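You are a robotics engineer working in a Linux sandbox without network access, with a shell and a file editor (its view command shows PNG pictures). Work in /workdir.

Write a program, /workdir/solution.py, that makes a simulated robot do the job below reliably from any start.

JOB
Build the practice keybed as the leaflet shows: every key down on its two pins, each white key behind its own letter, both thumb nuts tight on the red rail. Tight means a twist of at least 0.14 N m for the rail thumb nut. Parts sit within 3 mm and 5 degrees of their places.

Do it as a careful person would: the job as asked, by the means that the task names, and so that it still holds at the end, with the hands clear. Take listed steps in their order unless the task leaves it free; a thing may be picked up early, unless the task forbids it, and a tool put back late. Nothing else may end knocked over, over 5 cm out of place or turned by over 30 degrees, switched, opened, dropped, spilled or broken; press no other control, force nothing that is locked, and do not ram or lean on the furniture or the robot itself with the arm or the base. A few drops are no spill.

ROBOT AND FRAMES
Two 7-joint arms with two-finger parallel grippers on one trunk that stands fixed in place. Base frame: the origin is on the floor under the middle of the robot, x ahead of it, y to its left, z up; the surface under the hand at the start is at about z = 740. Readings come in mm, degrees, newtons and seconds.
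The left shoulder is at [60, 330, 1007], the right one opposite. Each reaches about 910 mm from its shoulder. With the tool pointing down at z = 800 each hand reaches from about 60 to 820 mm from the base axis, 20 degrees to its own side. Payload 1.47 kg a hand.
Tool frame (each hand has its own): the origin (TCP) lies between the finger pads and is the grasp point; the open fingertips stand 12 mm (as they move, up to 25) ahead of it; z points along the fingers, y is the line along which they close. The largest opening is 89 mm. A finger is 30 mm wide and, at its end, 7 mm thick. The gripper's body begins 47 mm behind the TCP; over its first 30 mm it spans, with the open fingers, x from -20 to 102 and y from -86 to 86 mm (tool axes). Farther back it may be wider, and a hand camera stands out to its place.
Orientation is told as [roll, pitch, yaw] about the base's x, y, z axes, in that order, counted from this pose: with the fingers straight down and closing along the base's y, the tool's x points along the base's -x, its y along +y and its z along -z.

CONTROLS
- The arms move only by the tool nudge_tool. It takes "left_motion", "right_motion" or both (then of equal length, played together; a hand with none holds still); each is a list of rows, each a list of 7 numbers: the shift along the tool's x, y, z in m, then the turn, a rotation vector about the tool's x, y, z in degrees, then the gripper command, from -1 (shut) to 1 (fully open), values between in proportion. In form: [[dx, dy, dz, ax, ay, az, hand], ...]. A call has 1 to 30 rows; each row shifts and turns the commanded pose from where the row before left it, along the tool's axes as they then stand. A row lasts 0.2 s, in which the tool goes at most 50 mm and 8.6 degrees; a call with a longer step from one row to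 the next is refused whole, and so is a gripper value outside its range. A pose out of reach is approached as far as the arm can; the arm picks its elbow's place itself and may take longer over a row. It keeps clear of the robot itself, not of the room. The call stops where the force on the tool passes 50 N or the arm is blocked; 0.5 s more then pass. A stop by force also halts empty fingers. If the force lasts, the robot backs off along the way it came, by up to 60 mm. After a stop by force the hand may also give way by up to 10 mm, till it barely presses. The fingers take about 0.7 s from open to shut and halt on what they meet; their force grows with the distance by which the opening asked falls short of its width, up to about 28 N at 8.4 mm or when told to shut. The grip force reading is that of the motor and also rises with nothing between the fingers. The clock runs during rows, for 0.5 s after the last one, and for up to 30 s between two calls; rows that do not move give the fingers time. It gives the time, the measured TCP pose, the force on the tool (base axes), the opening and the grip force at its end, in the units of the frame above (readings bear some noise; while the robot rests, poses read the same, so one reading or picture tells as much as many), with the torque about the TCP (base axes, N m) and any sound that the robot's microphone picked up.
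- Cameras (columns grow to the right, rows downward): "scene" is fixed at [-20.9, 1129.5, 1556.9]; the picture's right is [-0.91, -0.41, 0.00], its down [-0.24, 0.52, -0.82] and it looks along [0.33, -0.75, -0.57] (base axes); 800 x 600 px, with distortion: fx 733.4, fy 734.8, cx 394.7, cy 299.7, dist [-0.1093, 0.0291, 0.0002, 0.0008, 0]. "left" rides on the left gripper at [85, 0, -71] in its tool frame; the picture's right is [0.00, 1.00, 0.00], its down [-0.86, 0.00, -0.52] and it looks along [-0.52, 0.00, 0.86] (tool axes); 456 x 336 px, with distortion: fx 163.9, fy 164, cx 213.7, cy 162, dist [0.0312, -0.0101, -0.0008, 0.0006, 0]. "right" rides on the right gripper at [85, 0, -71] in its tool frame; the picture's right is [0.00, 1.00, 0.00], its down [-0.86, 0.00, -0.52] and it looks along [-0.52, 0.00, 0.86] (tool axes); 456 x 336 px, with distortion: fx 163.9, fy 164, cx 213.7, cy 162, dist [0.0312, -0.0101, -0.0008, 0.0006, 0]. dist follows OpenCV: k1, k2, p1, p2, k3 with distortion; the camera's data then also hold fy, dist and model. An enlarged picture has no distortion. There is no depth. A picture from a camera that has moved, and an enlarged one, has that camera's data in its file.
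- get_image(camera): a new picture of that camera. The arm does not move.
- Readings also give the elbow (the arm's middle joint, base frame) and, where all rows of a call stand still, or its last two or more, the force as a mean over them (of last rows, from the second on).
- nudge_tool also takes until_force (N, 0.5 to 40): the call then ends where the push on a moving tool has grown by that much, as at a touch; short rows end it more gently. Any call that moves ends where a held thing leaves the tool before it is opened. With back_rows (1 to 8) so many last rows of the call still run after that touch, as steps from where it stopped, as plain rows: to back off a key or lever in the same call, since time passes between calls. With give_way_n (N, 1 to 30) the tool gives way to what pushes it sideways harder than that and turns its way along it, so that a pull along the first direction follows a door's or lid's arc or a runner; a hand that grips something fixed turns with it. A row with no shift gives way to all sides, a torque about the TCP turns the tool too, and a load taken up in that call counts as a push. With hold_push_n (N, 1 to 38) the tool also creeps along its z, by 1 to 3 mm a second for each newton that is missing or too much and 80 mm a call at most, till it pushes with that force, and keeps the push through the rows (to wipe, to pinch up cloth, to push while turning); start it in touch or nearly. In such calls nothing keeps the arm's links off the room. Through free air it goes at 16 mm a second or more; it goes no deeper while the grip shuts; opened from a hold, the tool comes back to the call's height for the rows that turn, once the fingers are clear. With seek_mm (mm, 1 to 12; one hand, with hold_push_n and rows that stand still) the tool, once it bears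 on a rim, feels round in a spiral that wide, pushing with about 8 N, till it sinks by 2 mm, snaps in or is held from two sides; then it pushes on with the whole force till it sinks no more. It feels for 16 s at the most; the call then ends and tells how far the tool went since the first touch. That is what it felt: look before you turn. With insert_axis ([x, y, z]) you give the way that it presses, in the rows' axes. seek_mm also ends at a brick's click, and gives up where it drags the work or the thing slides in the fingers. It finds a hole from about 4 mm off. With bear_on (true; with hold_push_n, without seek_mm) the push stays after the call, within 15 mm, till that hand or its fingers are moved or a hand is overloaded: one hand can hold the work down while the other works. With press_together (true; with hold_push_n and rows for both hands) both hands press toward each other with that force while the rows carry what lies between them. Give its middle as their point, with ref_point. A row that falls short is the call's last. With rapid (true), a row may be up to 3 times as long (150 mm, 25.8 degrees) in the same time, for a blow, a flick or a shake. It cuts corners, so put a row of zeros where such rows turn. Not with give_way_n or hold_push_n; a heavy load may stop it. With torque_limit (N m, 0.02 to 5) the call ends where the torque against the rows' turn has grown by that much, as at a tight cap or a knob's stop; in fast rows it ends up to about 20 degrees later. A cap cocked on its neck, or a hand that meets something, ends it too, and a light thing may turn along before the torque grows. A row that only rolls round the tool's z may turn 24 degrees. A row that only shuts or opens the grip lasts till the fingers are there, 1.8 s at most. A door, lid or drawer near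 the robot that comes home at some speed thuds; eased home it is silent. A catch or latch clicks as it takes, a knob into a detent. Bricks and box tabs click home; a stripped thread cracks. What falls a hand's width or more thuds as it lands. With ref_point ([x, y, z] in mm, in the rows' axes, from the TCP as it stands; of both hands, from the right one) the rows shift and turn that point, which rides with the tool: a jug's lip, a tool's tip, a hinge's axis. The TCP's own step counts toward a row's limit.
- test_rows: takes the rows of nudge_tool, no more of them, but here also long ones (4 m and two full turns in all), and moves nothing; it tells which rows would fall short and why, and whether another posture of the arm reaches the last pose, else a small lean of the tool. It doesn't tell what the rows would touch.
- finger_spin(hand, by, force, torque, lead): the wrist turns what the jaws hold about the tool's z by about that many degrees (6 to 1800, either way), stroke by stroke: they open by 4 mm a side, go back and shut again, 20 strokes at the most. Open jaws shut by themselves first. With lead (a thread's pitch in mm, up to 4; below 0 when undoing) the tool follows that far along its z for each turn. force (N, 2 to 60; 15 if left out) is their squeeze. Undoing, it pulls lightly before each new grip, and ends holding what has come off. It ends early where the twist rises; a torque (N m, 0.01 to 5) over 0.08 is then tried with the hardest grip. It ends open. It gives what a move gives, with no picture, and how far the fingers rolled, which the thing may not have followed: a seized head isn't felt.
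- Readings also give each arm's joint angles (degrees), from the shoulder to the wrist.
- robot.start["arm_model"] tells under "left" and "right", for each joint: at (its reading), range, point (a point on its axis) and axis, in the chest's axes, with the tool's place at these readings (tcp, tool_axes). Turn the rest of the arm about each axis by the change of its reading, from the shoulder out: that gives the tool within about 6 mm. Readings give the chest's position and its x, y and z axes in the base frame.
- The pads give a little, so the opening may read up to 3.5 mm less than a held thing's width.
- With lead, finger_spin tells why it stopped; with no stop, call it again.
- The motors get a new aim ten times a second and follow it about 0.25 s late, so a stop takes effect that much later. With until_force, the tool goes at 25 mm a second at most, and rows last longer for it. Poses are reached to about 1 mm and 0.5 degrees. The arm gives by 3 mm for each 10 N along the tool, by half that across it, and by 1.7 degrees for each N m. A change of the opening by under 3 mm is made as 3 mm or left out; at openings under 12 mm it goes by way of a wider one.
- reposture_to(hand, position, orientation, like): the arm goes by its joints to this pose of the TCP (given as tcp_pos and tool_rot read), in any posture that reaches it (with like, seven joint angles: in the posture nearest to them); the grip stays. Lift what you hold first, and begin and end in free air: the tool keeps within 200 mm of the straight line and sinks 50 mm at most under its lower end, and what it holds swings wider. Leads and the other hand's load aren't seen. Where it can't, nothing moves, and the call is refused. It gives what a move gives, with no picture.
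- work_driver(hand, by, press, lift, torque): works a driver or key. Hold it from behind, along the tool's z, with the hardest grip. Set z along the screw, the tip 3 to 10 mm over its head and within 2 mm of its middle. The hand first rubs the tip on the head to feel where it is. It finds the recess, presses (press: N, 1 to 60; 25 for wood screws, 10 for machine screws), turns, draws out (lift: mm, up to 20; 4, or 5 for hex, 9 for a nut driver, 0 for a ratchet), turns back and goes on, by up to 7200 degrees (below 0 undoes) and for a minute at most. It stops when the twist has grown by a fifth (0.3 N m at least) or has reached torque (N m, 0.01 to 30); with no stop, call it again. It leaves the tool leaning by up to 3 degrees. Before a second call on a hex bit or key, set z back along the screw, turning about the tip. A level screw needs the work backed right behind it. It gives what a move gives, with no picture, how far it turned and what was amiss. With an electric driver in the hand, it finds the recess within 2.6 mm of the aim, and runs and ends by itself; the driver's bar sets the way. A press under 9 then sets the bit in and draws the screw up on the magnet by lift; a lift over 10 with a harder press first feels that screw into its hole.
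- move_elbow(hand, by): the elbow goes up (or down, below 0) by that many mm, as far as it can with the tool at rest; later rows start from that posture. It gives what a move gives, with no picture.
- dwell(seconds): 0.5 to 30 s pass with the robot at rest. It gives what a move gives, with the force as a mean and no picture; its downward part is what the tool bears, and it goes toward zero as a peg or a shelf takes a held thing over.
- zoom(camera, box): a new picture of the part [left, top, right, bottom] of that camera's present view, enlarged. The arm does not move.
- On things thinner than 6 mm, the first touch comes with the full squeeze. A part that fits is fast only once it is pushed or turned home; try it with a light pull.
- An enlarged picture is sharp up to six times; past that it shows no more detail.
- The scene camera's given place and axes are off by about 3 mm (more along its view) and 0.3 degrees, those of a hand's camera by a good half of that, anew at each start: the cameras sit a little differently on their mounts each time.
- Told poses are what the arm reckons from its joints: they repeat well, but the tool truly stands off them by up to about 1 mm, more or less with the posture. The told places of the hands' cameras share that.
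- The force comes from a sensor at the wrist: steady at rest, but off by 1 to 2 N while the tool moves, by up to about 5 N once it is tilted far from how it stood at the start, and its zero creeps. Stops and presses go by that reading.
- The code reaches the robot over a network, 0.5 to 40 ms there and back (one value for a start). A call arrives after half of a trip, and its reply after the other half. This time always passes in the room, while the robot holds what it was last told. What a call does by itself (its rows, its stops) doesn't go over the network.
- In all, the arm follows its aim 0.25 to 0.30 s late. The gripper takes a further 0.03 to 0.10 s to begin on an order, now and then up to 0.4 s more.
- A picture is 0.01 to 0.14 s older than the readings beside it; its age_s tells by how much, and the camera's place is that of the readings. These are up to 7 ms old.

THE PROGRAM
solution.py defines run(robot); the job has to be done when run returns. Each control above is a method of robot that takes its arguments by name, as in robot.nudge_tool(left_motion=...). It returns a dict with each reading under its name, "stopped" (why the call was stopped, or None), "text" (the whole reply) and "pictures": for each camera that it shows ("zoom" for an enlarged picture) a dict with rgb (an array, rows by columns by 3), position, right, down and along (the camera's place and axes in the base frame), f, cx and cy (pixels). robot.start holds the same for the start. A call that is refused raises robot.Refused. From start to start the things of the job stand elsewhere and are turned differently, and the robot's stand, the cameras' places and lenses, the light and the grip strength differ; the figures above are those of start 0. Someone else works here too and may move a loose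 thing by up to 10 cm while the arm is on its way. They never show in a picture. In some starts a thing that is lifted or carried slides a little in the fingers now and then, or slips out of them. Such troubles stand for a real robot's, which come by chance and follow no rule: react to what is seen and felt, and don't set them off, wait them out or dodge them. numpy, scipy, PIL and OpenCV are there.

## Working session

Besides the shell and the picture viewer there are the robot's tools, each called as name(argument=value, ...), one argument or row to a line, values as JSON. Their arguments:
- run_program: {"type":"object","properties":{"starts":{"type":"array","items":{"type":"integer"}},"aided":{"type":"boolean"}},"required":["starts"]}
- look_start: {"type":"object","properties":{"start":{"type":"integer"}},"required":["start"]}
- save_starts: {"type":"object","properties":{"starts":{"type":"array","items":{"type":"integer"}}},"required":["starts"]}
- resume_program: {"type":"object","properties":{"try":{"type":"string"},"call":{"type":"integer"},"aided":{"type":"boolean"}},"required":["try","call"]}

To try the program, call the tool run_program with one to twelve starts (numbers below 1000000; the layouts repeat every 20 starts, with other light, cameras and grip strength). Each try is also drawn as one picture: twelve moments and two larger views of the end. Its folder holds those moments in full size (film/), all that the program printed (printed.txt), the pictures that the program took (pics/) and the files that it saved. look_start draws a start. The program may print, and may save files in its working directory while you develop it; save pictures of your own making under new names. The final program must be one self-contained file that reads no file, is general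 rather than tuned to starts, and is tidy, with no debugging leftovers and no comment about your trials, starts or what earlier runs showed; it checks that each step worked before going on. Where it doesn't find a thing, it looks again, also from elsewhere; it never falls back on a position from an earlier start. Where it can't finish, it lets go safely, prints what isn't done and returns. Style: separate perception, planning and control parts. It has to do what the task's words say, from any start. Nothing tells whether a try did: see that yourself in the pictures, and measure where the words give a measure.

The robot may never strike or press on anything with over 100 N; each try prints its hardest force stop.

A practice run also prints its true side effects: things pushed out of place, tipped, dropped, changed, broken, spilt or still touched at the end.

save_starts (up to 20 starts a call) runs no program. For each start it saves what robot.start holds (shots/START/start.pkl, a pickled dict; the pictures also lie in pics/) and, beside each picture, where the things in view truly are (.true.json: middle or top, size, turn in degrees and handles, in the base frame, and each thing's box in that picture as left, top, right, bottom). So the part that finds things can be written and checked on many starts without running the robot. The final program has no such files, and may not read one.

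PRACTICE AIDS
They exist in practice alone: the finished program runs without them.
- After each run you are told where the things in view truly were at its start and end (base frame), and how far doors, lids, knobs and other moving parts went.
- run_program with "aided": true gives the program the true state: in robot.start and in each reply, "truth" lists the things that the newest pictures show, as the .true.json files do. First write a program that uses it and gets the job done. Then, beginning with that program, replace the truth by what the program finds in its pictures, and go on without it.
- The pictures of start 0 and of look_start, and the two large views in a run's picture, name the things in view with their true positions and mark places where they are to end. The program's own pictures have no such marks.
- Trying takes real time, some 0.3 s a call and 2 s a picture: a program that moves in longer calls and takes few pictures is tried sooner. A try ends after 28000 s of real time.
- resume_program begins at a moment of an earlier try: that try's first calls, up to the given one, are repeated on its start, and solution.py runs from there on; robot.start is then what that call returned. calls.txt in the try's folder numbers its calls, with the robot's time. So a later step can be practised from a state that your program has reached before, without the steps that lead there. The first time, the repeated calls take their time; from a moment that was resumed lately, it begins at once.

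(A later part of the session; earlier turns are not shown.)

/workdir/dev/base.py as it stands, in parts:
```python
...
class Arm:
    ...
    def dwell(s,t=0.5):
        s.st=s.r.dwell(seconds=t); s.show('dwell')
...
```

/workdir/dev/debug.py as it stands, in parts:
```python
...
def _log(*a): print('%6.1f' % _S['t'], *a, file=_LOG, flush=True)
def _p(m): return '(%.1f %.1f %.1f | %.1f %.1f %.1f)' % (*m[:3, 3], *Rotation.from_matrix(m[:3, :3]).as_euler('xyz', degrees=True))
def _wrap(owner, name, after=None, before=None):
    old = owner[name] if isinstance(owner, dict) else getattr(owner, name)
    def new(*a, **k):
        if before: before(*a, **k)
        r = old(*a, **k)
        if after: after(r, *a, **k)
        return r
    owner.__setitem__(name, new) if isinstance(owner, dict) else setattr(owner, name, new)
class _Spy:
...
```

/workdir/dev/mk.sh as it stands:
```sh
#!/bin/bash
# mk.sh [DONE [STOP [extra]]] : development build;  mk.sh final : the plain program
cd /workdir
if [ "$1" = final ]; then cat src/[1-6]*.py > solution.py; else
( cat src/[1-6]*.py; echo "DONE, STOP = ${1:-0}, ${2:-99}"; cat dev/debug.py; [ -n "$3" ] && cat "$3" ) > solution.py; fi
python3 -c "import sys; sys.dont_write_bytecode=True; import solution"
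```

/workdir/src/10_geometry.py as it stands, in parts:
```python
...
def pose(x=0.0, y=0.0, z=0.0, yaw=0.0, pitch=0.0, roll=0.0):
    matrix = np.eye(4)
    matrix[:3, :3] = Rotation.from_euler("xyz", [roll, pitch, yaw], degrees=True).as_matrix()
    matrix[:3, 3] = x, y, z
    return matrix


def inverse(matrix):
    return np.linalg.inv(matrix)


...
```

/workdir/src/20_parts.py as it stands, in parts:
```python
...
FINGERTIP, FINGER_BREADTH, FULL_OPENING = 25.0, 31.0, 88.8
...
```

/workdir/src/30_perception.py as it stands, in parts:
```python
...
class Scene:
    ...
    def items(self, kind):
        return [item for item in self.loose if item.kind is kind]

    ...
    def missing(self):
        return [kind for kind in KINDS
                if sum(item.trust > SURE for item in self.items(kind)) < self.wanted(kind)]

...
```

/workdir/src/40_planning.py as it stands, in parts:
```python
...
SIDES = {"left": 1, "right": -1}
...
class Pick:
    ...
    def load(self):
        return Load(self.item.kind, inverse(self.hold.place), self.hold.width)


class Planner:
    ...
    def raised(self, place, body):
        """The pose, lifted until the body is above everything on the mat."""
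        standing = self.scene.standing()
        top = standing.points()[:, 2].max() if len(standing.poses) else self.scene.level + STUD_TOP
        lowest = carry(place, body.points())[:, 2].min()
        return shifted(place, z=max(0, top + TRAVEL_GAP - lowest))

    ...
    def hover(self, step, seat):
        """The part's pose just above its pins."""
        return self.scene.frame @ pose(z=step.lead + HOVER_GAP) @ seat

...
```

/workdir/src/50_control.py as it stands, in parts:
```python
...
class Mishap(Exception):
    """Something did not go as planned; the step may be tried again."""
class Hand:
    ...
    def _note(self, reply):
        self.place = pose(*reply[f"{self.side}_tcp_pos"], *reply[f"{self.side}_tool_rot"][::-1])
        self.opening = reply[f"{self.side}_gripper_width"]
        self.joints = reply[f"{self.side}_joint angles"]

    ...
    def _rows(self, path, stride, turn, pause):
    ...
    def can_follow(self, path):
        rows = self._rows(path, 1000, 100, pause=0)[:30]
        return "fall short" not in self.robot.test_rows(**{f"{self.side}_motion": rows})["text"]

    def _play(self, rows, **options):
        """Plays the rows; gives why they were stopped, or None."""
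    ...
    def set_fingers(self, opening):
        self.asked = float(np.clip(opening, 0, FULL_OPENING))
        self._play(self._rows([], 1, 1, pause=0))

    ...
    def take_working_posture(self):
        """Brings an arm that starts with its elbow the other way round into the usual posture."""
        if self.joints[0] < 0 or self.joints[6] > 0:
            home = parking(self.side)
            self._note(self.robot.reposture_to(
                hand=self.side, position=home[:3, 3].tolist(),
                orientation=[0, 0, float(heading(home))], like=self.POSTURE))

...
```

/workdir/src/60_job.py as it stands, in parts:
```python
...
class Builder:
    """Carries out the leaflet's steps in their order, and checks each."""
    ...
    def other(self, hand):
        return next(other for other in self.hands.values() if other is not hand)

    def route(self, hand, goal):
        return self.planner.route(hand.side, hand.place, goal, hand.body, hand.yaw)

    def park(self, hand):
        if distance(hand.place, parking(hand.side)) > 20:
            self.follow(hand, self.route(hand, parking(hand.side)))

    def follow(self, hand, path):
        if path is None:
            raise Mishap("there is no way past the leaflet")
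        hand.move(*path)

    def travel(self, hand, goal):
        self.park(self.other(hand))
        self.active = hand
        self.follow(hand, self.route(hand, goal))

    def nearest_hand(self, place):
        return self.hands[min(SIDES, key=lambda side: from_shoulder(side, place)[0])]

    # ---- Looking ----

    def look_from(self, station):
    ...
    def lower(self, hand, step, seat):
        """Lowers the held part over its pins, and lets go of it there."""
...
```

```bash
cd /workdir && python3 - <<'E'
import pickle, numpy as np
np.set_printoptions(suppress=True, precision=2)
for s in (7,0,11):
    d=pickle.load(open(f'shots/{s}/start.pkl','rb'))
    print(s, d['left_joint angles'], d['right_joint angles'], d['chest position'], d['left_tcp_pos'], d['right_tcp_pos'])
    if s==7:
        for side in ('left','right'):
            m=d['arm_model'][side]
            print(side, m if not isinstance(m,dict) else {k:v for k,v in m.items()})
E
grep -h "would fall short\|out of reach" runs/01[4-7]*/log.txt | cut -c1-260
```

```text
7 [42.1, -14.3, -4.2, 116.1, -1.1, 78.1, -141.7] [-66.4, -31.4, 49.6, 117.8, 23.5, 84.3, 156.2] [0.0, 0.1, 1007.0] [383.0, 84.1, 1062.1] [447.6, -343.6, 1065.1]
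left {'at': [42.11, -14.25, -4.21, 116.14, -1.08, 78.08, -141.68], 'range': [[-175.0, 175.0], [-116.0, 118.0], [-175.0, 175.0], [-3.0, 181.0], [-175.0, 175.0], [-95.0, 178.0], [-175.0, 175.0]], 'point': [[60.0, 330.0, 0.0], [60.0, 330.0, 0.0], [6.5, 378.4, 284.0], [46.7, 347.2, 296.9], [323.4, 131.0, 301.9], [323.4, 131.0, 301.9], [383.1, 84.0, 204.9]], 'axis': [[0.0, 0.0, -1.0], [0.6705, 0.7419, 0.0], [0.1826, -0.1651, -0.9692], [0.6159, 0.7876, -0.0181], [-0.7684, 0.6057, 0.2067], [0.6191, 0.7853, 0.0004], [-0.0001, -0.0005, 1.0]], 'slides': [False, False, False, False, False, False, False], 'tcp': [383.1, 84.0, 55.1], 'tool_axes': [[-1.0, -0.0013, -0.0001], [-0.0013, 1.0, 0.0005], [0.0001, 0.0005, -1.0]]}
right {'at': [-66.43, -31.44, 49.58, 117.79, 23.46, 84.34, 156.17], 'range': [[-175.0, 175.0], [-116.0, 118.0], [-175.0, 175.0], [-3.0, 181.0], [-175.0, 175.0], [-95.0, 178.0], [-175.0, 175.0]], 'point': [[60.0, -330.0, 0.0], [60.0, -330.0, 0.0], [-1.1, -189.9, 250.0], [47.1, -200.6, 267.7], [377.8, -312.8, 304.7], [377.8, -312.8, 304.7], [447.3, -343.6, 207.7]], 'axis': [[0.0, 0.0, 1.0], [0.9166, 0.3999, 0.0], [-0.2086, 0.4781, 0.8532], [0.3345, 0.8546, -0.3971], [0.9103, -0.4021, -0.0986], [0.404, 0.9148, -0.0011], [-0.0004, -0.001, -1.0]], 'slides': [False, False, False, False, False, False, False], 'tcp': [447.2, -343.8, 57.9], 'tool_axes': [[-1.0, -0.0001, 0.0004], [-0.0001, 1.0, -0.001], [-0.0004, -0.001, -1.0]]}
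0 [60.8, -21.3, -21.7, 117.4, -7.7, 82.4, -138.5] [93.5, -42.0, -65.5, 120.0, -37.9, 82.4, -139.2] [-0.0, 0.0, 1006.9] [373.1, 118.1, 1082.8] [470.8, -265.8, 1008.5]
11 [61.8, -16.6, -33.1, 119.4, -9.3, 74.8, -147.7] [77.2, -29.7, -46.7, 125.8, -21.8, 76.5, -140.2] [-0.0, 0.1, 1006.8] [433.0, 163.2, 1037.4] [417.5, -198.5, 1022.7]
  89.7   #66 test_rows ['left hand would fall short: row 2, 3, 4, 5, 6, 7 (row 2: joint 1 at its end (1 is at the shoulder); short by 99.0 mm and 0.0 degrees; another posture of the arm reaches the last pose)']
 242.4   #192 test_rows ['left hand would fall short: row 2, 3, 4, 5, 6 (row 2: joint 1 at its end (1 is at the shoulder); short by 42.0 mm and 0.0 degrees; another posture of the arm reaches the last pose)']
  60.5   #48 test_rows ['left hand would fall short: row 3, 4, 5, 6, 7, 8 (row 3: joint 1 at its end (1 is at the shoulder); short by 102.0 mm and 44.0 degrees; another posture of the arm reaches the last pose)']
 231.2   #194 test_rows ['left hand would fall short: row 1, 2, 3, 4, 5, 6 (row 1: joint 1 at its end (1 is at the shoulder); short by 47.0 mm and 0.0 degrees; another posture of the arm reaches the last pose)']
  62.4   #53 test_rows ['left hand would fall short: row 3, 4, 5, 6, 7, 8 (row 3: joint 1 at its end (1 is at the shoulder); short by 81.0 mm and 33.0 degrees; another posture of the arm reaches the last pose)']
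 225.7   #197 test_rows ['left hand would fall short: row 1, 2, 3, 4, 5 (row 1: joint 1 at its end (1 is at the shoulder); short by 39.0 mm and 0.0 degrees; another posture of the arm reaches the last pose)']
  57.0   #47 test_rows ['left hand would fall short: row 1, 2, 3, 4, 5, 6 (row 1: joint 1 at its end (1 is at the shoulder); short by 65.0 mm and 0.0 degrees; another posture of the arm reaches the last pose)']
 139.3   #116 test_rows ['right hand would fall short: row 1, 2, 3, 4, 5, 6 (row 1: joint 1 at its end (1 is at the shoulder); short by 102.0 mm and 0.0 degrees; another posture of the arm reaches the last pose)']
 382.7   #320 nudge_tool ['right hand out of reach, approached as far as the arm can: row 13 (row 13: joint 1 at its end (1 is at the shoulder); short by 34.0 mm and 0.0 degrees)']
 382.7   #321 test_rows ['right hand would fall short: row 1, 2, 3, 4 (row 1: joint 1 at its end (1 is at the shoulder); short by 148.0 mm and 0.0 degrees; another posture of the arm reaches the last pose)']
 422.0   #351 nudge_tool ['right hand out of reach, approached as far as the arm can: row 10 (row 10: joint 1 at its end (1 is at the shoulder); short by 32.0 mm and 1.0 degrees)']
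 422.0   #352 test_rows ['right hand would fall short: row 2, 3, 4, 5 (row 2: joint 1 at its end (1 is at the shoulder); short by 146.0 mm and 1.0 degrees; another posture of the arm reaches the last pose)']
```

```bash
cd /workdir && cat > dev/x_elbow.py <<'E'

def run(robot):
    _S['t0'] = _time.time(); spy = _Spy(robot)
    b = Builder(spy)
    for h in b.hands.values(): h.take_working_posture()
    def rep(h, tag): _log(tag, h.side, _p(h.place), h.joints, _S.get('last', robot.start)[h.side + '_elbow'])
    for side, s in SIDES.items():
        h = b.hands[side]
        b.park(b.other(h)); rep(h, 'start')
        def go(x, y, z, yaw=0):
            try: b.travel(h, pose(x, s * y, z, yaw=s * yaw))
            except Mishap: pass
            rep(h, 'go')
        for k in range(2):
            b.park(h); rep(h, 'park')
            go(560, 300, 860); go(560, 300, 830); go(475, 100, 870); go(475, 0, 870); go(475, -134, 870); go(475, -134, 840)
            spy.dwell(seconds=3); rep(h, 'dwell')
            go(360, 150, 850); go(475, -134, 870); go(360, -200, 850)
            go(475, 0, 870)
            r = spy.move_elbow(hand=side, by=60); h._note(r); rep(h, 'elbow up')
            go(475, -134, 870); go(360, -200, 850); go(475, 0, 870)
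        b.park(h)
E
dev/mk.sh 0 99 dev/x_elbow.py
```

```text
(no output)
```

run_program(
  starts=[7],
  aided=true,
)

```text
start 7: the program ran to its end; ended at 156 s after 66 calls; force stops 0; side effects: none; picture: runs/018_start7/film.png
truly, at the start (base frame, mm): key frame middle [463.0, 25.0, 788.0], turned -90.0 degrees; low c piano key middle [360.0, 255.0, 761.0], turned -94.0 degrees; d piano key middle [360.0, -317.0, 761.0], turned -89.0 degrees; e piano key middle [360.0, -149.0, 761.0], turned -93.0 degrees; f piano key middle [533.0, -205.0, 761.0], turned -86.0 degrees; g piano key middle [360.0, 199.0, 761.0], turned -90.0 degrees; a piano key middle [533.0, 255.0, 761.0], turned -94.0 degrees; b piano key middle [360.0, 367.0, 761.0], turned -89.0 degrees; high c piano key middle [360.0, -261.0, 761.0], turned -91.0 degrees; sharp piano key middle [533.0, 199.0, 766.0], turned -89.0 degrees; sharp piano key middle [360.0, 311.0, 766.0], turned -88.0 degrees; sharp piano key middle [533.0, 311.0, 766.0], turned -91.0 degrees; sharp piano key middle [360.0, -205.0, 766.0], turned -90.0 degrees; sharp piano key middle [533.0, -149.0, 766.0], turned -89.0 degrees; cheek block middle [583.0, 422.0, 768.0], turned 134.0 degrees; cheek block middle [560.0, -308.0, 769.0], turned -90.0 degrees
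truly, at the end (base frame, mm): key frame middle [463.0, 25.0, 788.0], turned -90.0 degrees; low c piano key middle [360.0, 255.0, 761.0], turned -94.0 degrees; d piano key middle [360.0, -317.0, 761.0], turned -89.0 degrees; e piano key middle [360.0, -149.0, 761.0], turned -93.0 degrees; f piano key middle [533.0, -205.0, 761.0], turned -86.0 degrees; g piano key middle [360.0, 199.0, 761.0], turned -90.0 degrees; a piano key middle [533.0, 255.0, 761.0], turned -94.0 degrees; b piano key middle [360.0, 367.0, 761.0], turned -89.0 degrees; high c piano key middle [360.0, -261.0, 761.0], turned -91.0 degrees; sharp piano key middle [533.0, 199.0, 766.0], turned -89.0 degrees; sharp piano key middle [360.0, 311.0, 766.0], turned -88.0 degrees; sharp piano key middle [533.0, 311.0, 766.0], turned -91.0 degrees; sharp piano key middle [360.0, -205.0, 766.0], turned -90.0 degrees; sharp piano key middle [533.0, -149.0, 766.0], turned -89.0 degrees; cheek block middle [583.0, 422.0, 768.0], turned 134.0 degrees; cheek block middle [560.0, -308.0, 769.0], turned -90.0 degrees
```

```bash
cd /workdir && cut -c1-220 runs/018_start7/log.txt
```

```text
   6.5 start left (383.0 84.1 1062.1 | 0.0 0.0 0.1) [42.1, -14.3, -4.2, 116.1, -1.1, 78.1, -141.7] [46.9, 346.9, 1304.0]
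   9.3 park left (299.4 450.5 1080.6 | -0.0 -0.2 25.1) [20.6, -50.0, -28.3, 132.0, -21.4, 93.9, -155.0] [-114.0, 422.0, 1231.1]
  12.7 go left (559.6 298.3 858.5 | 0.0 0.3 -0.1) [0.9, 13.8, 2.9, 118.6, -0.8, 48.0, -175.8] [181.1, 326.2, 1279.0]
  14.7 go left (559.7 300.8 830.3 | -0.1 -0.1 -0.0) [-2.8, 16.5, 6.4, 120.3, -2.5, 43.2, -174.9] [193.2, 330.8, 1272.9]
  17.1 go left (475.4 99.7 869.7 | -0.1 -0.1 -0.0) [11.8, 8.5, 17.6, 124.3, -3.5, 47.6, -148.5] [147.1, 295.8, 1289.0]
  18.6 go left (474.8 0.1 869.6 | 0.0 0.1 0.0) [19.5, 18.7, 20.6, 111.0, -8.2, 51.8, -135.8] [186.0, 265.8, 1268.9]
  20.2 go left (475.6 -134.1 869.3 | 0.0 0.0 0.0) [32.2, 36.8, 21.3, 84.2, -14.3, 61.8, -123.6] [231.1, 200.0, 1212.1]
  21.8 go left (475.0 -133.7 839.9 | 0.0 0.0 0.0) [33.9, 38.4, 18.7, 86.1, -13.6, 57.8, -123.9] [233.9, 193.1, 1206.1]
  25.4 dwell left (475.0 -133.7 839.9 | 0.0 0.0 0.0) [33.9, 38.4, 18.7, 86.1, -13.6, 57.8, -123.9] [233.9, 193.1, 1206.1]
  28.5 go left (359.9 149.8 851.4 | 0.0 0.1 0.0) [14.7, -12.6, 16.6, 150.8, 5.5, 41.5, -153.2] [41.9, 319.0, 1304.0]
  31.3 go left (474.4 -134.0 868.9 | 0.0 0.1 0.0) [31.6, 36.8, 22.2, 84.5, -14.9, 61.7, -123.2] [232.1, 201.0, 1213.0]
  33.3 go left (360.6 -199.8 849.6 | 0.2 -0.1 0.0) [42.8, 35.7, 22.6, 89.7, -15.6, 57.9, -110.1] [201.1, 172.0, 1216.9]
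  35.9 go left (475.7 -0.3 870.6 | 0.1 -0.1 -0.1) [18.7, 18.8, 21.5, 110.9, -8.8, 51.8, -135.4] [187.1, 267.0, 1269.0]
  36.7   #14 move_elbow ['left hand out of reach, approached as far as the arm can: row 1']
  36.7 elbow up left (475.6 -0.5 870.6 | 0.1 -0.1 -0.1) [18.7, 18.8, 21.5, 110.8, -8.8, 51.9, -135.4] [187.1, 267.0, 1269.0]
  38.3 go left (474.8 -134.0 869.6 | 0.1 -0.1 -0.1) [33.0, 36.4, 20.4, 84.5, -13.8, 61.5, -123.8] [229.1, 197.9, 1214.1]
  40.3 go left (360.4 -199.8 851.2 | -0.1 0.0 -0.1) [42.3, 35.5, 23.0, 90.0, -15.5, 57.7, -110.3] [201.0, 174.0, 1217.9]
  42.9 go left (473.9 0.1 868.7 | -0.1 0.0 0.3) [18.3, 18.8, 21.9, 111.3, -8.7, 51.5, -135.1] [187.0, 266.9, 1269.1]
  46.2 park left (299.7 449.9 1081.1 | -0.1 0.1 25.2) [2.8, -44.3, -18.7, 132.6, -12.7, 90.2, -165.6] [-108.0, 355.0, 1251.9]
  49.2 go left (560.3 299.6 858.6 | 0.0 0.2 0.0) [-1.2, 13.8, 4.8, 118.5, -1.6, 48.0, -175.4] [180.9, 327.9, 1279.0]
  51.2 go left (559.9 300.4 830.2 | 0.3 -0.2 0.0) [-1.1, 16.5, 4.8, 120.3, -2.5, 43.1, -174.7] [193.2, 328.3, 1272.8]
  53.6 go left (474.0 99.8 870.9 | -0.1 0.2 -0.2) [13.2, 8.2, 16.2, 124.2, -2.9, 48.1, -149.1] [146.0, 294.9, 1289.9]
  55.1 go left (475.3 0.0 870.1 | -0.1 -0.3 -0.1) [20.8, 18.3, 19.2, 111.4, -7.8, 51.2, -136.2] [184.1, 264.0, 1269.9]
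  56.7 go left (474.9 -133.8 869.5 | 0.3 0.2 -0.0) [33.1, 36.7, 20.2, 84.0, -13.5, 62.0, -123.9] [229.9, 198.2, 1213.0]
  58.3 go left (475.4 -134.2 840.4 | -0.2 -0.1 0.0) [33.0, 38.4, 19.8, 86.3, -14.4, 57.6, -123.4] [235.0, 195.1, 1206.2]
  61.9 dwell left (475.4 -134.2 840.4 | -0.2 -0.1 0.0) [33.0, 38.4, 19.8, 86.3, -14.4, 57.6, -123.4] [235.0, 195.1, 1206.2]
  65.0 go left (359.2 149.7 849.4 | -0.2 -0.1 0.0) [13.4, -12.6, 18.1, 151.2, 6.1, 40.9, -153.6] [41.1, 318.0, 1304.1]
  67.8 go left (475.5 -133.0 869.1 | 0.2 0.1 0.2) [32.5, 36.7, 20.9, 84.2, -14.0, 61.9, -123.6] [230.9, 198.8, 1212.9]
  69.8 go left (360.1 -200.4 849.8 | 0.1 0.2 0.0) [42.1, 35.9, 23.5, 89.6, -15.9, 57.9, -110.0] [202.1, 173.0, 1216.1]
  72.4 go left (474.9 0.2 870.0 | -0.2 -0.1 -0.1) [19.8, 18.5, 20.2, 111.3, -7.9, 51.3, -136.1] [185.1, 265.9, 1269.0]
  73.2   #30 move_elbow ['left hand out of reach, approached as far as the arm can: row 1']
  73.2 elbow up left (475.0 0.0 870.1 | -0.2 -0.1 -0.1) [19.8, 18.5, 20.2, 111.3, -8.0, 51.3, -136.1] [185.1, 265.9, 1269.0]
  74.8 go left (474.4 -134.3 869.4 | 0.2 0.0 0.0) [32.6, 36.6, 20.9, 84.4, -14.1, 61.7, -123.5] [230.1, 199.1, 1212.9]
  76.8 go left (360.3 -200.0 850.6 | 0.1 -0.1 0.0) [43.6, 35.4, 21.4, 89.8, -14.6, 57.7, -110.7] [198.0, 172.0, 1218.0]
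  79.4 go left (475.0 0.4 868.6 | -0.2 0.2 0.1) [19.6, 18.8, 20.3, 111.1, -7.9, 51.5, -136.1] [186.8, 266.1, 1268.9]
  82.7 start right (299.6 -450.0 1079.7 | 0.1 0.1 -25.0) [46.5, -63.5, -37.2, 129.9, -34.0, 105.1, -137.2] [-84.7, -527.8, 1176.1]
  82.7 park right (299.6 -450.0 1079.7 | 0.1 0.1 -25.0) [46.5, -63.5, -37.2, 129.9, -34.0, 105.1, -137.2] [-84.7, -527.8, 1176.1]
  85.5 go right (560.4 -299.9 859.8 | -0.4 0.0 -0.1) [116.9, -42.5, -102.9, 115.4, -47.9, 63.3, -143.6] [199.0, -490.8, 1214.9]
  87.1 go right (559.9 -300.5 830.7 | 0.3 -0.1 -0.1) [118.4, -44.9, -106.3, 116.7, -51.0, 60.0, -142.3] [208.0, -496.9, 1203.9]
  89.5 go right (474.5 -100.5 870.2 | 0.0 -0.1 0.2) [135.2, -37.4, -98.1, 121.6, -43.6, 60.6, -120.1] [227.0, -422.1, 1235.0]
  91.1 go right (475.1 0.4 869.2 | -0.0 0.1 0.1) [159.1, -41.6, -108.6, 108.1, -44.2, 64.4, -112.3] [271.1, -357.2, 1215.2]
  92.3   #39 nudge_tool ['right hand out of reach, approached as far as the arm can: row 3 (row 3: joint 1 at its end (1 is at the shoulder); short by 31.0 mm and 0.0 degrees)']
  92.3 MISHAP the right hand did not get there: it fell short #39
  92.3 go right (474.7 103.4 870.0 | 0.2 0.2 -0.1) [175.3, -69.6, -94.0, 87.1, -69.2, 87.1, -98.7] [339.0, -301.1, 1106.1]
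  93.1   #40 nudge_tool ['right hand out of reach, approached as far as the arm can: row 1 (row 1: joint 1 at its end (1 is at the shoulder); short by 32.0 mm and 0.0 degrees)']
  93.1 MISHAP the right hand did not get there: it fell short #40
  93.1 go right (476.2 103.5 870.3 | 0.2 0.1 -0.1) [175.3, -71.3, -92.4, 86.7, -71.1, 88.7, -98.4] [341.8, -300.0, 1099.0]
  96.7 dwell right (476.2 103.5 870.3 | 0.2 0.1 -0.1) [175.3, -71.3, -92.4, 86.7, -71.1, 88.7, -98.4] [341.8, -300.0, 1099.0]
  99.4 go right (358.9 -150.0 850.0 | -0.3 -0.2 -0.1) [117.5, -76.2, -75.6, 144.4, -70.6, 87.2, -96.8] [235.1, -556.0, 1090.1]
 103.8 go right (475.1 135.0 870.3 | 0.2 0.0 -0.2) [61.3, 35.9, -17.3, 84.5, 11.6, 61.2, -138.3] [176.0, -151.0, 1215.0]
 105.8 go right (360.0 199.2 850.5 | 0.0 0.1 0.2) [72.8, 34.3, -15.6, 90.3, 10.5, 57.0, -126.2] [134.9, -137.0, 1220.9]
 108.3 go right (474.8 -0.3 869.5 | 0.0 0.2 0.2) [58.4, 18.8, -21.7, 111.0, 8.9, 51.9, -147.9] [150.0, -219.8, 1269.1]
 109.2   #46 move_elbow ['right hand out of reach, approached as far as the arm can: row 1']
 109.2 elbow up right (474.8 -0.1 869.5 | 0.0 0.1 0.2) [58.4, 18.8, -21.7, 111.0, 8.8, 51.9, -147.9] [150.0, -219.8, 1269.1]
 110.8 go right (475.1 134.2 870.4 | -0.3 -0.2 -0.3) [63.0, 36.4, -19.6, 84.2, 12.7, 61.7, -138.8] [173.0, -148.0, 1212.9]
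 112.8 go right (360.2 199.8 850.4 | 0.3 0.1 0.0) [74.1, 34.5, -17.3, 90.3, 11.9, 56.8, -126.8] [131.9, -135.0, 1219.9]
 115.3 go right (475.1 -0.4 870.5 | 0.0 -0.1 0.1) [59.8, 18.9, -23.1, 111.1, 9.2, 51.8, -148.1] [149.0, -219.0, 1269.0]
 118.7 park right (300.0 -449.2 1080.8 | 0.1 0.0 -25.0) [32.3, -55.1, -33.1, 131.1, -26.8, 98.1, -147.3] [-106.9, -469.1, 1210.8]
 121.9 go right (559.6 -300.2 859.0 | -0.1 0.0 0.1) [115.9, -45.4, -100.8, 115.3, -50.6, 65.1, -142.4] [201.1, -500.9, 1205.9]
 123.9 go right (559.7 -300.4 830.3 | -0.1 0.0 0.1) [117.9, -47.4, -104.5, 116.3, -53.7, 62.3, -140.9] [210.1, -505.1, 1195.9]
 126.3 go right (475.5 -99.6 871.0 | 0.1 0.2 -0.2) [135.2, -40.1, -97.0, 120.8, -45.7, 62.6, -118.4] [233.9, -429.9, 1226.9]
 127.8 go right (475.8 -0.3 869.5 | -0.1 -0.2 -0.2) [157.9, -44.0, -106.3, 108.0, -47.2, 66.0, -110.3] [277.0, -363.9, 1208.1]
 129.1   #55 nudge_tool ['right hand out of reach, approached as far as the arm can: row 3 (row 3: joint 1 at its end (1 is at the shoulder); short by 31.0 mm and 0.0 degrees)']
 129.1 MISHAP the right hand did not get there: it fell short #55
 129.1 go right (474.4 103.1 869.7 | -0.0 0.2 0.3) [175.3, -69.2, -94.4, 87.1, -68.8, 86.9, -99.2] [338.9, -300.0, 1107.0]
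 129.9   #56 nudge_tool ['right hand out of reach, approached as far as the arm can: row 1 (row 1: joint 1 at its end (1 is at the shoulder); short by 32.0 mm and 0.0 degrees)']
 129.9 MISHAP the right hand did not get there: it fell short #56
 129.9 go right (475.0 104.3 869.8 | 0.1 0.1 0.3) [175.4, -73.4, -90.3, 86.6, -73.3, 90.6, -98.2] [344.1, -300.0, 1090.0]
 133.4 dwell right (475.0 104.3 869.8 | 0.1 0.1 0.3) [175.4, -73.4, -90.3, 86.6, -73.3, 90.6, -98.2] [344.1, -300.0, 1090.0]
 136.2 go right (358.6 -149.6 849.9 | 0.0 0.1 -0.2) [118.2, -79.1, -75.4, 144.1, -71.8, 89.6, -96.2] [239.9, -557.2, 1075.1]
 140.6 go right (475.6 133.7 870.1 | -0.1 0.1 -0.2) [58.9, 35.7, -14.3, 84.4, 9.5, 61.3, -137.2] [181.0, -154.9, 1215.0]
 142.6 go right (359.7 199.5 850.0 | 0.0 0.0 0.0) [70.5, 33.9, -12.5, 90.4, 8.3, 56.6, -124.6] [140.1, -140.0, 1221.1]
 145.2 go right (474.7 0.9 869.7 | 0.1 -0.1 0.1) [55.8, 18.5, -18.6, 111.1, 7.5, 51.5, -146.7] [153.0, -224.0, 1269.0]
 146.1   #62 move_elbow ['right hand out of reach, approached as far as the arm can: row 1']
 146.1 elbow up right (474.7 1.1 869.6 | 0.1 -0.1 0.1) [55.8, 18.5, -18.6, 111.1, 7.5, 51.5, -146.7] [153.0, -222.9, 1269.0]
 147.6 go right (474.9 134.2 870.4 | 0.1 -0.1 0.1) [60.1, 35.6, -15.7, 84.7, 10.4, 61.0, -137.9] [178.0, -152.9, 1216.1]
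 149.6 go right (360.2 199.7 849.9 | 0.1 -0.1 0.1) [71.3, 34.1, -13.6, 90.4, 9.1, 56.5, -125.1] [138.0, -138.1, 1221.0]
 152.2 go right (474.8 -0.4 870.2 | -0.1 0.3 -0.1) [56.4, 18.6, -19.5, 110.8, 7.9, 52.1, -146.9] [151.9, -222.9, 1269.0]
```

```bash
cd /workdir && python3 - <<'E'
import re
p='src/60_job.py'; s=open(p).read()
old='''        self.active = hand
        self.follow(hand, self.route(hand, goal))
'''
new='''        self.active = hand
        path = self.route(hand, goal)
        if path and not hand.can_follow(path):
            # From its parking place, the arm is free to swing its elbow the other way.
            self.park(hand)
            path = self.route(hand, goal)
        self.follow(hand, path)
'''
assert old in s
open(p,'w').write(s.replace(old,new))
E
dev/mk.sh 0 99 dev/x_elbow.py; cat dev/x_drop.py
```

```text
_normal = run
def run(robot):
    fr = [t for t in robot.start['truth'] if t['name'] == 'key frame'][0]['centre']
    if abs(fr[0] - 420) < 2 and abs(fr[1] - 173) < 2: return _normal(robot)
    _S['t0'] = _time.time(); spy = _Spy(robot); b = Builder(spy); b.prepare(); b.survey()
    F = b.scene.frame; rng = np.random.default_rng(3); data = []
    # step index, drop place relative to the frame (None: near its own spot), pitch, roll
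    plan = [(0, (10, 85), 0, 0), (1, None, 20, 0), (2, None, 0, 0), (3, (5, 10), 10, 0), (4, None, 40, 10), (5, (-20, -70), 0, 0), (6, None, 10, 25),
            (8, None, 0, 0), (9, None, 30, 0), (10, (30, 45), 0, 0), (11, None, 10, 20), (16, None, 0, 10), (15, (-60, -30), 0, 0), (13, None, 15, 0)]
    for i, at, pitch, roll in plan:
        step = STEPS[i]
        try:
            pick = b.choose_pick(step); hand = b.hands[pick.side]; b.take(pick)
            g = hand.place
            if at: goal = F @ pose(*at, 30, yaw=rng.normal() * 8 + (90 if i == 15 else 0))
            else: goal = pose(g[0, 3] + rng.normal() * 15, g[1, 3] + np.sign(F[1, 3] - g[1, 3]) * rng.uniform(15, 60), 800, yaw=heading(g) + rng.normal() * 12)
            goal = b.planner.raised(goal @ pose(pitch=-pitch, roll=roll), hand.body)
            b.travel(hand, goal); hand.release(play=20); hand.back_off(20)
        except Mishap as m: continue
        views = []
        for st in (pose(goal[0, 3] - 30, goal[1, 3], b.scene.level + 230), pose(goal[0, 3], goal[1, 3], b.scene.level + 130)):
            views.append(b.look_from(st).n); T = _S['truth']
        data.append(dict(kind=step.kind.name, views=views, truth=T, goal=goal, frame=F, loose=[(x.kind.name, x.place, x.trust) for x in b.scene.loose]))
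        _pickle.dump(data, open('drops.pkl', 'wb'))
    views = [b.look_from(st).n for st in stations(b.scene)[:3]]
    data.append(dict(kind=None, views=views, truth=_S['truth'], frame=F, loose=[(x.kind.name, x.place, x.trust) for x in b.scene.loose]))
    _pickle.dump(data, open('drops.pkl', 'wb')); b.finish()
```

run_program(
  starts=[7],
  aided=true,
)

```text
start 7: the program ran to its end; ended at 182 s after 122 calls; force stops 0; side effects: none; picture: runs/019_start7/film.png
truly, at the start (base frame, mm): key frame middle [463.0, 25.0, 788.0], turned -90.0 degrees; low c piano key middle [360.0, 255.0, 761.0], turned -94.0 degrees; d piano key middle [360.0, -317.0, 761.0], turned -89.0 degrees; e piano key middle [360.0, -149.0, 761.0], turned -93.0 degrees; f piano key middle [533.0, -205.0, 761.0], turned -86.0 degrees; g piano key middle [360.0, 199.0, 761.0], turned -90.0 degrees; a piano key middle [533.0, 255.0, 761.0], turned -94.0 degrees; b piano key middle [360.0, 367.0, 761.0], turned -89.0 degrees; high c piano key middle [360.0, -261.0, 761.0], turned -91.0 degrees; sharp piano key middle [533.0, 199.0, 766.0], turned -89.0 degrees; sharp piano key middle [360.0, 311.0, 766.0], turned -88.0 degrees; sharp piano key middle [533.0, 311.0, 766.0], turned -91.0 degrees; sharp piano key middle [360.0, -205.0, 766.0], turned -90.0 degrees; sharp piano key middle [533.0, -149.0, 766.0], turned -89.0 degrees; cheek block middle [583.0, 422.0, 768.0], turned 134.0 degrees; cheek block middle [560.0, -308.0, 769.0], turned -90.0 degrees
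truly, at the end (base frame, mm): key frame middle [463.0, 25.0, 788.0], turned -90.0 degrees; low c piano key middle [360.0, 255.0, 761.0], turned -94.0 degrees; d piano key middle [360.0, -317.0, 761.0], turned -89.0 degrees; e piano key middle [360.0, -149.0, 761.0], turned -93.0 degrees; f piano key middle [533.0, -205.0, 761.0], turned -86.0 degrees; g piano key middle [360.0, 199.0, 761.0], turned -90.0 degrees; a piano key middle [533.0, 255.0, 761.0], turned -94.0 degrees; b piano key middle [360.0, 367.0, 761.0], turned -89.0 degrees; high c piano key middle [360.0, -261.0, 761.0], turned -91.0 degrees; sharp piano key middle [533.0, 199.0, 766.0], turned -89.0 degrees; sharp piano key middle [360.0, 311.0, 766.0], turned -88.0 degrees; sharp piano key middle [533.0, 311.0, 766.0], turned -91.0 degrees; sharp piano key middle [360.0, -205.0, 766.0], turned -90.0 degrees; sharp piano key middle [533.0, -149.0, 766.0], turned -89.0 degrees; cheek block middle [583.0, 422.0, 768.0], turned 134.0 degrees; cheek block middle [560.0, -308.0, 769.0], turned -90.0 degrees
```

```bash
cd /workdir && grep -v " left " runs/019_start7/log.txt | cut -c1-200
```

```text
  18.5   #11 test_rows ['left hand would fall short: row 1, 2 (row 1: joint 1 at its end (1 is at the shoulder); short by 31.0 mm and 0.0 degrees; another posture of the arm reaches the last pose)']
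  43.2   #25 move_elbow ['left hand out of reach, approached as far as the arm can: row 1']
  61.5   #41 test_rows ['left hand would fall short: row 1, 2 (row 1: joint 1 at its end (1 is at the shoulder); short by 31.0 mm and 0.0 degrees; another posture of the arm reaches the last pose)']
  86.0   #55 move_elbow ['left hand out of reach, approached as far as the arm can: row 1']
  95.6 start right (300.3 -450.1 1080.0 | -0.1 0.0 -24.8) [46.7, -63.5, -37.2, 129.8, -34.1, 105.1, -137.2] [-83.9, -528.1, 1176.0]
  95.6 park right (300.3 -450.1 1080.0 | -0.1 0.0 -24.8) [46.7, -63.5, -37.2, 129.8, -34.1, 105.1, -137.2] [-83.9, -528.1, 1176.0]
  98.4 go right (559.9 -299.8 860.1 | 0.2 -0.2 -0.2) [116.3, -42.8, -102.4, 115.7, -47.9, 63.0, -143.7] [198.0, -493.1, 1213.9]
 100.1 go right (560.0 -300.3 830.2 | -0.1 0.2 -0.2) [118.9, -45.0, -106.4, 116.3, -51.1, 60.7, -142.0] [209.1, -496.1, 1204.1]
 102.5 go right (474.2 -100.7 869.9 | -0.1 0.1 0.1) [135.5, -37.5, -98.2, 121.4, -43.6, 61.0, -120.1] [228.0, -421.9, 1234.9]
 104.1 go right (474.6 0.7 870.3 | 0.1 0.0 0.1) [158.7, -41.6, -108.2, 108.4, -44.4, 64.2, -112.2] [270.9, -358.9, 1215.0]
 104.1   #71 test_rows ['right hand would fall short: row 1, 2 (row 1: joint 1 at its end (1 is at the shoulder); short by 30.0 mm and 0.0 degrees; another posture of the arm reaches the last pose)']
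 112.1 go right (473.8 133.4 867.3 | -0.1 0.0 0.2) [60.2, 35.7, -15.8, 85.0, 10.5, 60.8, -138.1] [177.9, -152.9, 1215.1]
 113.7 go right (475.7 133.9 840.1 | -0.1 -0.1 -0.3) [59.7, 37.9, -15.1, 86.1, 10.8, 57.5, -137.9] [183.0, -147.1, 1207.0]
 117.2 dwell right (475.7 133.9 840.1 | -0.1 -0.1 -0.3) [59.7, 37.9, -15.1, 86.1, 10.8, 57.5, -137.9] [183.0, -147.1, 1207.0]
 120.5 go right (360.5 -150.9 850.1 | -0.2 0.2 0.3) [57.2, -13.1, -27.0, 150.6, -9.0, 41.8, -142.6] [69.0, -361.0, 1303.0]
 123.3 go right (475.5 134.4 871.4 | -0.0 -0.2 0.1) [61.2, 35.9, -17.3, 84.4, 11.3, 61.3, -138.5] [175.8, -151.0, 1215.1]
 125.3 go right (360.1 200.5 850.2 | 0.1 0.0 -0.3) [72.8, 34.4, -15.4, 90.1, 10.4, 56.8, -125.5] [134.8, -136.0, 1220.2]
 127.9 go right (475.6 0.1 870.0 | 0.2 -0.1 0.0) [58.2, 18.8, -21.4, 111.0, 8.8, 51.5, -147.6] [150.1, -221.1, 1269.1]
 128.8   #85 move_elbow ['right hand out of reach, approached as far as the arm can: row 1']
 128.8 elbow up right (475.6 0.1 869.9 | 0.2 -0.1 0.0) [58.2, 18.8, -21.4, 111.1, 8.8, 51.5, -147.6] [150.1, -221.1, 1269.1]
 130.4 go right (474.5 134.1 869.5 | 0.0 0.1 0.2) [61.3, 36.0, -17.4, 84.4, 11.6, 61.4, -138.7] [175.9, -150.9, 1214.0]
 132.4 go right (360.6 199.9 850.8 | -0.1 -0.1 -0.1) [73.1, 34.4, -15.9, 90.1, 10.5, 57.0, -125.8] [133.9, -135.8, 1219.8]
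 135.1 go right (474.5 -0.1 869.3 | -0.1 -0.1 -0.1) [58.6, 18.8, -21.7, 111.1, 8.6, 51.6, -147.4] [149.9, -220.0, 1269.1]
 138.4 park right (302.3 -450.6 1079.2 | 0.1 0.4 -24.8) [31.2, -53.7, -33.3, 130.9, -26.2, 97.3, -148.7] [-105.0, -464.0, 1216.0]
 141.7 go right (560.4 -300.1 860.0 | -0.2 0.1 0.0) [115.2, -50.7, -97.6, 114.4, -55.3, 69.4, -139.7] [204.9, -517.0, 1187.0]
 143.3 go right (560.1 -299.8 830.7 | 0.1 -0.3 0.0) [116.3, -52.5, -101.0, 116.0, -58.5, 66.0, -138.2] [212.0, -521.0, 1178.0]
 145.8 go right (475.3 -100.3 870.0 | 0.1 0.3 0.0) [134.6, -45.5, -94.5, 120.2, -50.6, 66.5, -115.6] [245.9, -443.8, 1208.9]
 147.4 go right (474.4 0.3 870.0 | -0.1 -0.2 0.0) [156.5, -47.8, -102.9, 107.8, -51.0, 68.7, -108.3] [286.8, -373.0, 1194.9]
 147.4   #101 test_rows ['right hand would fall short: row 1, 2 (row 1: joint 1 at its end (1 is at the shoulder); short by 30.0 mm and 0.0 degrees; another posture of the arm reaches the last pose)']
 155.5 go right (476.6 132.9 868.9 | -0.0 -0.2 -0.3) [58.9, 35.6, -14.3, 84.7, 9.3, 60.8, -137.1] [181.1, -155.1, 1215.9]
 157.1 go right (474.9 133.6 840.8 | -0.3 0.3 0.2) [58.3, 37.8, -13.3, 85.8, 9.5, 58.0, -137.6] [185.9, -149.1, 1207.0]
 160.6 dwell right (474.9 133.6 840.8 | -0.3 0.3 0.2) [58.3, 37.8, -13.3, 85.8, 9.5, 58.0, -137.6] [185.9, -149.1, 1207.0]
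 163.9 go right (359.2 -150.0 848.7 | 0.0 0.0 0.1) [54.2, -12.9, -23.7, 151.1, -7.9, 41.0, -143.1] [66.1, -356.9, 1303.1]
 166.7 go right (476.4 134.4 871.1 | 0.1 -0.1 0.0) [59.3, 35.6, -14.8, 84.4, 9.8, 61.1, -137.6] [180.1, -155.1, 1215.9]
 168.7 go right (360.1 200.0 850.8 | 0.1 -0.1 0.0) [70.7, 33.9, -12.8, 90.4, 8.5, 56.5, -124.7] [138.9, -139.0, 1221.9]
 171.3 go right (474.5 0.1 869.3 | -0.1 0.3 -0.2) [55.9, 18.7, -18.9, 110.8, 7.7, 52.0, -146.7] [153.1, -222.9, 1269.0]
 172.2   #115 move_elbow ['right hand out of reach, approached as far as the arm can: row 1']
 172.2 elbow up right (474.4 0.3 869.3 | -0.1 0.3 -0.2) [55.9, 18.7, -18.9, 110.8, 7.7, 52.0, -146.6] [153.1, -222.9, 1269.0]
 173.8 go right (474.8 133.9 870.4 | 0.2 -0.1 0.0) [60.0, 35.5, -15.6, 84.9, 10.4, 60.8, -137.9] [178.0, -154.3, 1216.1]
 175.8 go right (360.3 199.6 849.8 | 0.0 -0.1 0.2) [71.2, 34.1, -13.4, 90.3, 8.8, 56.6, -125.1] [138.0, -139.0, 1220.9]
 178.5 go right (474.6 -0.2 869.7 | -0.2 0.3 -0.2) [56.8, 18.8, -19.9, 110.8, 8.0, 52.1, -146.8] [152.0, -222.2, 1269.1]
```

```bash
cd /workdir && cat > dev/x_slip.py <<'E'

_R = {'done': set()}
_lower = Builder.lower
def _slip(b, hand, step, seat):
    if 'rng' not in _R: _R['rng'] = np.random.default_rng(int(abs(b.robot.start['left_tcp_pos'][0] * 10 + b.robot.start['right_tcp_pos'][1]) * 10))
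    rng = _R['rng']
    if step not in _R['done']:
        _R['done'].add(step)
        goal = b.planner.raised(b.planner.hover(step, seat) @ inverse(hand.load.place), hand.body)
        b.park(b.other(hand))
        rows = hand._rows(b.route(hand, goal), 46, 8, 1)
        k = int(rng.integers(1, len(rows) - 1))
        for row in rows[k:k + 2]: row[6] = 2 * (hand.load.width + 14) / FULL_OPENING - 1
        hand.load = None
        hand._play(rows[:k + 2]); hand.set_fingers(0)
        _log('INJECT row %d of %d at' % (k, len(rows)), _p(hand.place), '#%d' % _S['calls'])
        raise Mishap('injected slip')
    return _lower(b, hand, step, seat)
Builder.lower = _slip
_wrap(Builder, 'look_over', lambda r, b, st, kind: _log(' TRUTH', [(t['name'], t['centre'], t.get('size'), t.get('turn')) for t in _S['truth'] or [] if kind.name.lower().replace(' key', ' piano key') in t['name']][:5] if kind in b.scene.missing() else ''))
E
python3 - <<'E'
import pickle
d=pickle.load(open('/workdir/runs/016_start41/drops.pkl','rb'))
print(d[0]['truth'][:2])
E
dev/mk.sh 0 16 dev/x_slip.py
```

```text
[{'name': 'key frame', 'centre': [515.0, 78.0, 788.0], 'size': [248.0, 168.0, 73.0], 'yaw': -90.0, 'tilt': 0, 'foot_top_z': [752.0, 825.0]}, {'name': 'low c piano key', 'centre': [524.0, 155.0, 799.0], 'size': [22.0, 140.0, 18.0], 'yaw': -85.0, 'tilt': 34, 'foot_top_z': [775.0, 823.0]}]
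```

```bash
cd /workdir && sed -i "s/t.get('size'), t.get('turn'))/t.get('yaw'), t.get('tilt'))/" dev/x_slip.py && dev/mk.sh 0 16 dev/x_slip.py
```

```text
(no output)
```

run_program(
  starts=[1,2],
  aided=true,
)

```text
start 1: the program ran to its end; ended at 141 s after 78 calls; force stops 0; side effects: none; picture: runs/020_start1/film.png
truly, at the start (base frame, mm): key frame middle [515.0, 78.0, 788.0], turned -90.0 degrees; low c piano key middle [410.0, 307.0, 761.0], turned -94.0 degrees; d piano key middle [415.0, -265.0, 761.0], turned -89.0 degrees; e piano key middle [413.0, -97.0, 761.0], turned -93.0 degrees; f piano key middle [587.0, -151.0, 761.0], turned -86.0 degrees; g piano key middle [410.0, 251.0, 761.0], turned -90.0 degrees; a piano key middle [583.0, 309.0, 761.0], turned -94.0 degrees; b piano key middle [409.0, 419.0, 761.0], turned -89.0 degrees; high c piano key middle [414.0, -209.0, 761.0], turned -91.0 degrees; sharp piano key middle [583.0, 253.0, 766.0], turned -89.0 degrees; sharp piano key middle [409.0, 363.0, 766.0], turned -88.0 degrees; sharp piano key middle [582.0, 365.0, 766.0], turned -91.0 degrees; sharp piano key middle [414.0, -153.0, 766.0], turned -90.0 degrees; sharp piano key middle [586.0, -95.0, 766.0], turned -89.0 degrees; cheek block middle [582.0, 421.0, 769.0], turned -90.0 degrees; cheek block middle [671.0, -263.0, 769.0], turned 107.0 degrees
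truly, at the end (base frame, mm): key frame middle [515.0, 78.0, 788.0], turned -90.0 degrees; low c piano key middle [402.0, 0.0, 778.0], turned 84.0 degrees; d piano key middle [415.0, -265.0, 761.0], turned -89.0 degrees; e piano key middle [413.0, -97.0, 761.0], turned -93.0 degrees; f piano key middle [587.0, -151.0, 761.0], turned -86.0 degrees; g piano key middle [410.0, 251.0, 761.0], turned -90.0 degrees; a piano key middle [583.0, 309.0, 761.0], turned -94.0 degrees; b piano key middle [409.0, 419.0, 761.0], turned -89.0 degrees; high c piano key middle [414.0, -209.0, 761.0], turned -91.0 degrees; sharp piano key middle [583.0, 253.0, 766.0], turned -89.0 degrees; sharp piano key middle [409.0, 363.0, 766.0], turned -88.0 degrees; sharp piano key middle [582.0, 365.0, 766.0], turned -91.0 degrees; sharp piano key middle [414.0, -153.0, 766.0], turned -90.0 degrees; sharp piano key middle [586.0, -95.0, 766.0], turned -89.0 degrees; cheek block middle [582.0, 421.0, 769.0], turned -90.0 degrees; cheek block middle [671.0, -263.0, 769.0], turned 107.0 degrees
low C key: injected slip
low C key: there is no free spot for the low C key
low C key: there is no free spot for the low C key
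low C key: there is no free spot for the low C key
low C key: there is no free spot for the low C key
low C key: there is no free spot for the low C key
low C key: there is no free spot for the low C key
low C key: there is no free spot for the low C key
Stopped: the low C key could not be fitted
Not done: low C key, D key, E key, F key, G key, A key, B key, high C key, C sharp, D sharp, F sharp, G sharp, A sharp, left cheek block, right cheek block, rail

start 2: the program ran to its end; ended at 153 s after 100 calls; force stops 0; side effects: none; picture: runs/020_start2/film.png
truly, at the start (base frame, mm): key frame middle [422.0, 75.0, 788.0], turned -92.0 degrees; low c piano key middle [327.0, 309.0, 761.0], turned -96.0 degrees; d piano key middle [308.0, -263.0, 761.0], turned -91.0 degrees; e piano key middle [313.0, -95.0, 761.0], turned -95.0 degrees; f piano key middle [484.0, -157.0, 761.0], turned -88.0 degrees; g piano key middle [325.0, 253.0, 761.0], turned -92.0 degrees; a piano key middle [500.0, 303.0, 761.0], turned -96.0 degrees; b piano key middle [331.0, 421.0, 761.0], turned -91.0 degrees; high c piano key middle [310.0, -207.0, 761.0], turned -93.0 degrees; sharp piano key middle [498.0, 247.0, 766.0], turned -91.0 degrees; sharp piano key middle [329.0, 365.0, 766.0], turned -90.0 degrees; sharp piano key middle [502.0, 359.0, 766.0], turned -93.0 degrees; sharp piano key middle [311.0, -151.0, 766.0], turned -92.0 degrees; sharp piano key middle [486.0, -101.0, 766.0], turned -91.0 degrees; cheek block middle [517.0, 438.0, 769.0], turned 97.0 degrees; cheek block middle [574.0, -300.0, 769.0], turned -71.0 degrees
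truly, at the end (base frame, mm): key frame middle [422.0, 75.0, 788.0], turned -92.0 degrees; low c piano key middle [405.0, -7.0, 785.0], turned 97.0 degrees; d piano key middle [308.0, -263.0, 761.0], turned -91.0 degrees; e piano key middle [313.0, -95.0, 761.0], turned -95.0 degrees; f piano key middle [484.0, -157.0, 761.0], turned -88.0 degrees; g piano key middle [325.0, 253.0, 761.0], turned -92.0 degrees; a piano key middle [500.0, 303.0, 761.0], turned -96.0 degrees; b piano key middle [331.0, 421.0, 761.0], turned -91.0 degrees; high c piano key middle [310.0, -207.0, 761.0], turned -93.0 degrees; sharp piano key middle [498.0, 247.0, 766.0], turned -91.0 degrees; sharp piano key middle [329.0, 365.0, 766.0], turned -90.0 degrees; sharp piano key middle [502.0, 359.0, 766.0], turned -93.0 degrees; sharp piano key middle [311.0, -151.0, 766.0], turned -92.0 degrees; sharp piano key middle [486.0, -101.0, 766.0], turned -91.0 degrees; cheek block middle [517.0, 438.0, 769.0], turned 97.0 degrees; cheek block middle [574.0, -300.0, 769.0], turned -71.0 degrees
low C key: injected slip
low C key: there is no free spot for the low C key
low C key: there is no free spot for the low C key
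low C key: there is no free spot for the low C key
low C key: there is no free spot for the low C key
low C key: there is no free spot for the low C key
low C key: there is no free spot for the low C key
Stopped: the low C key could not be fitted
Not done: low C key, D key, E key, F key, G key, A key, B key, high C key, C sharp, D sharp, F sharp, G sharp, A sharp, left cheek block, right cheek block, rail
```

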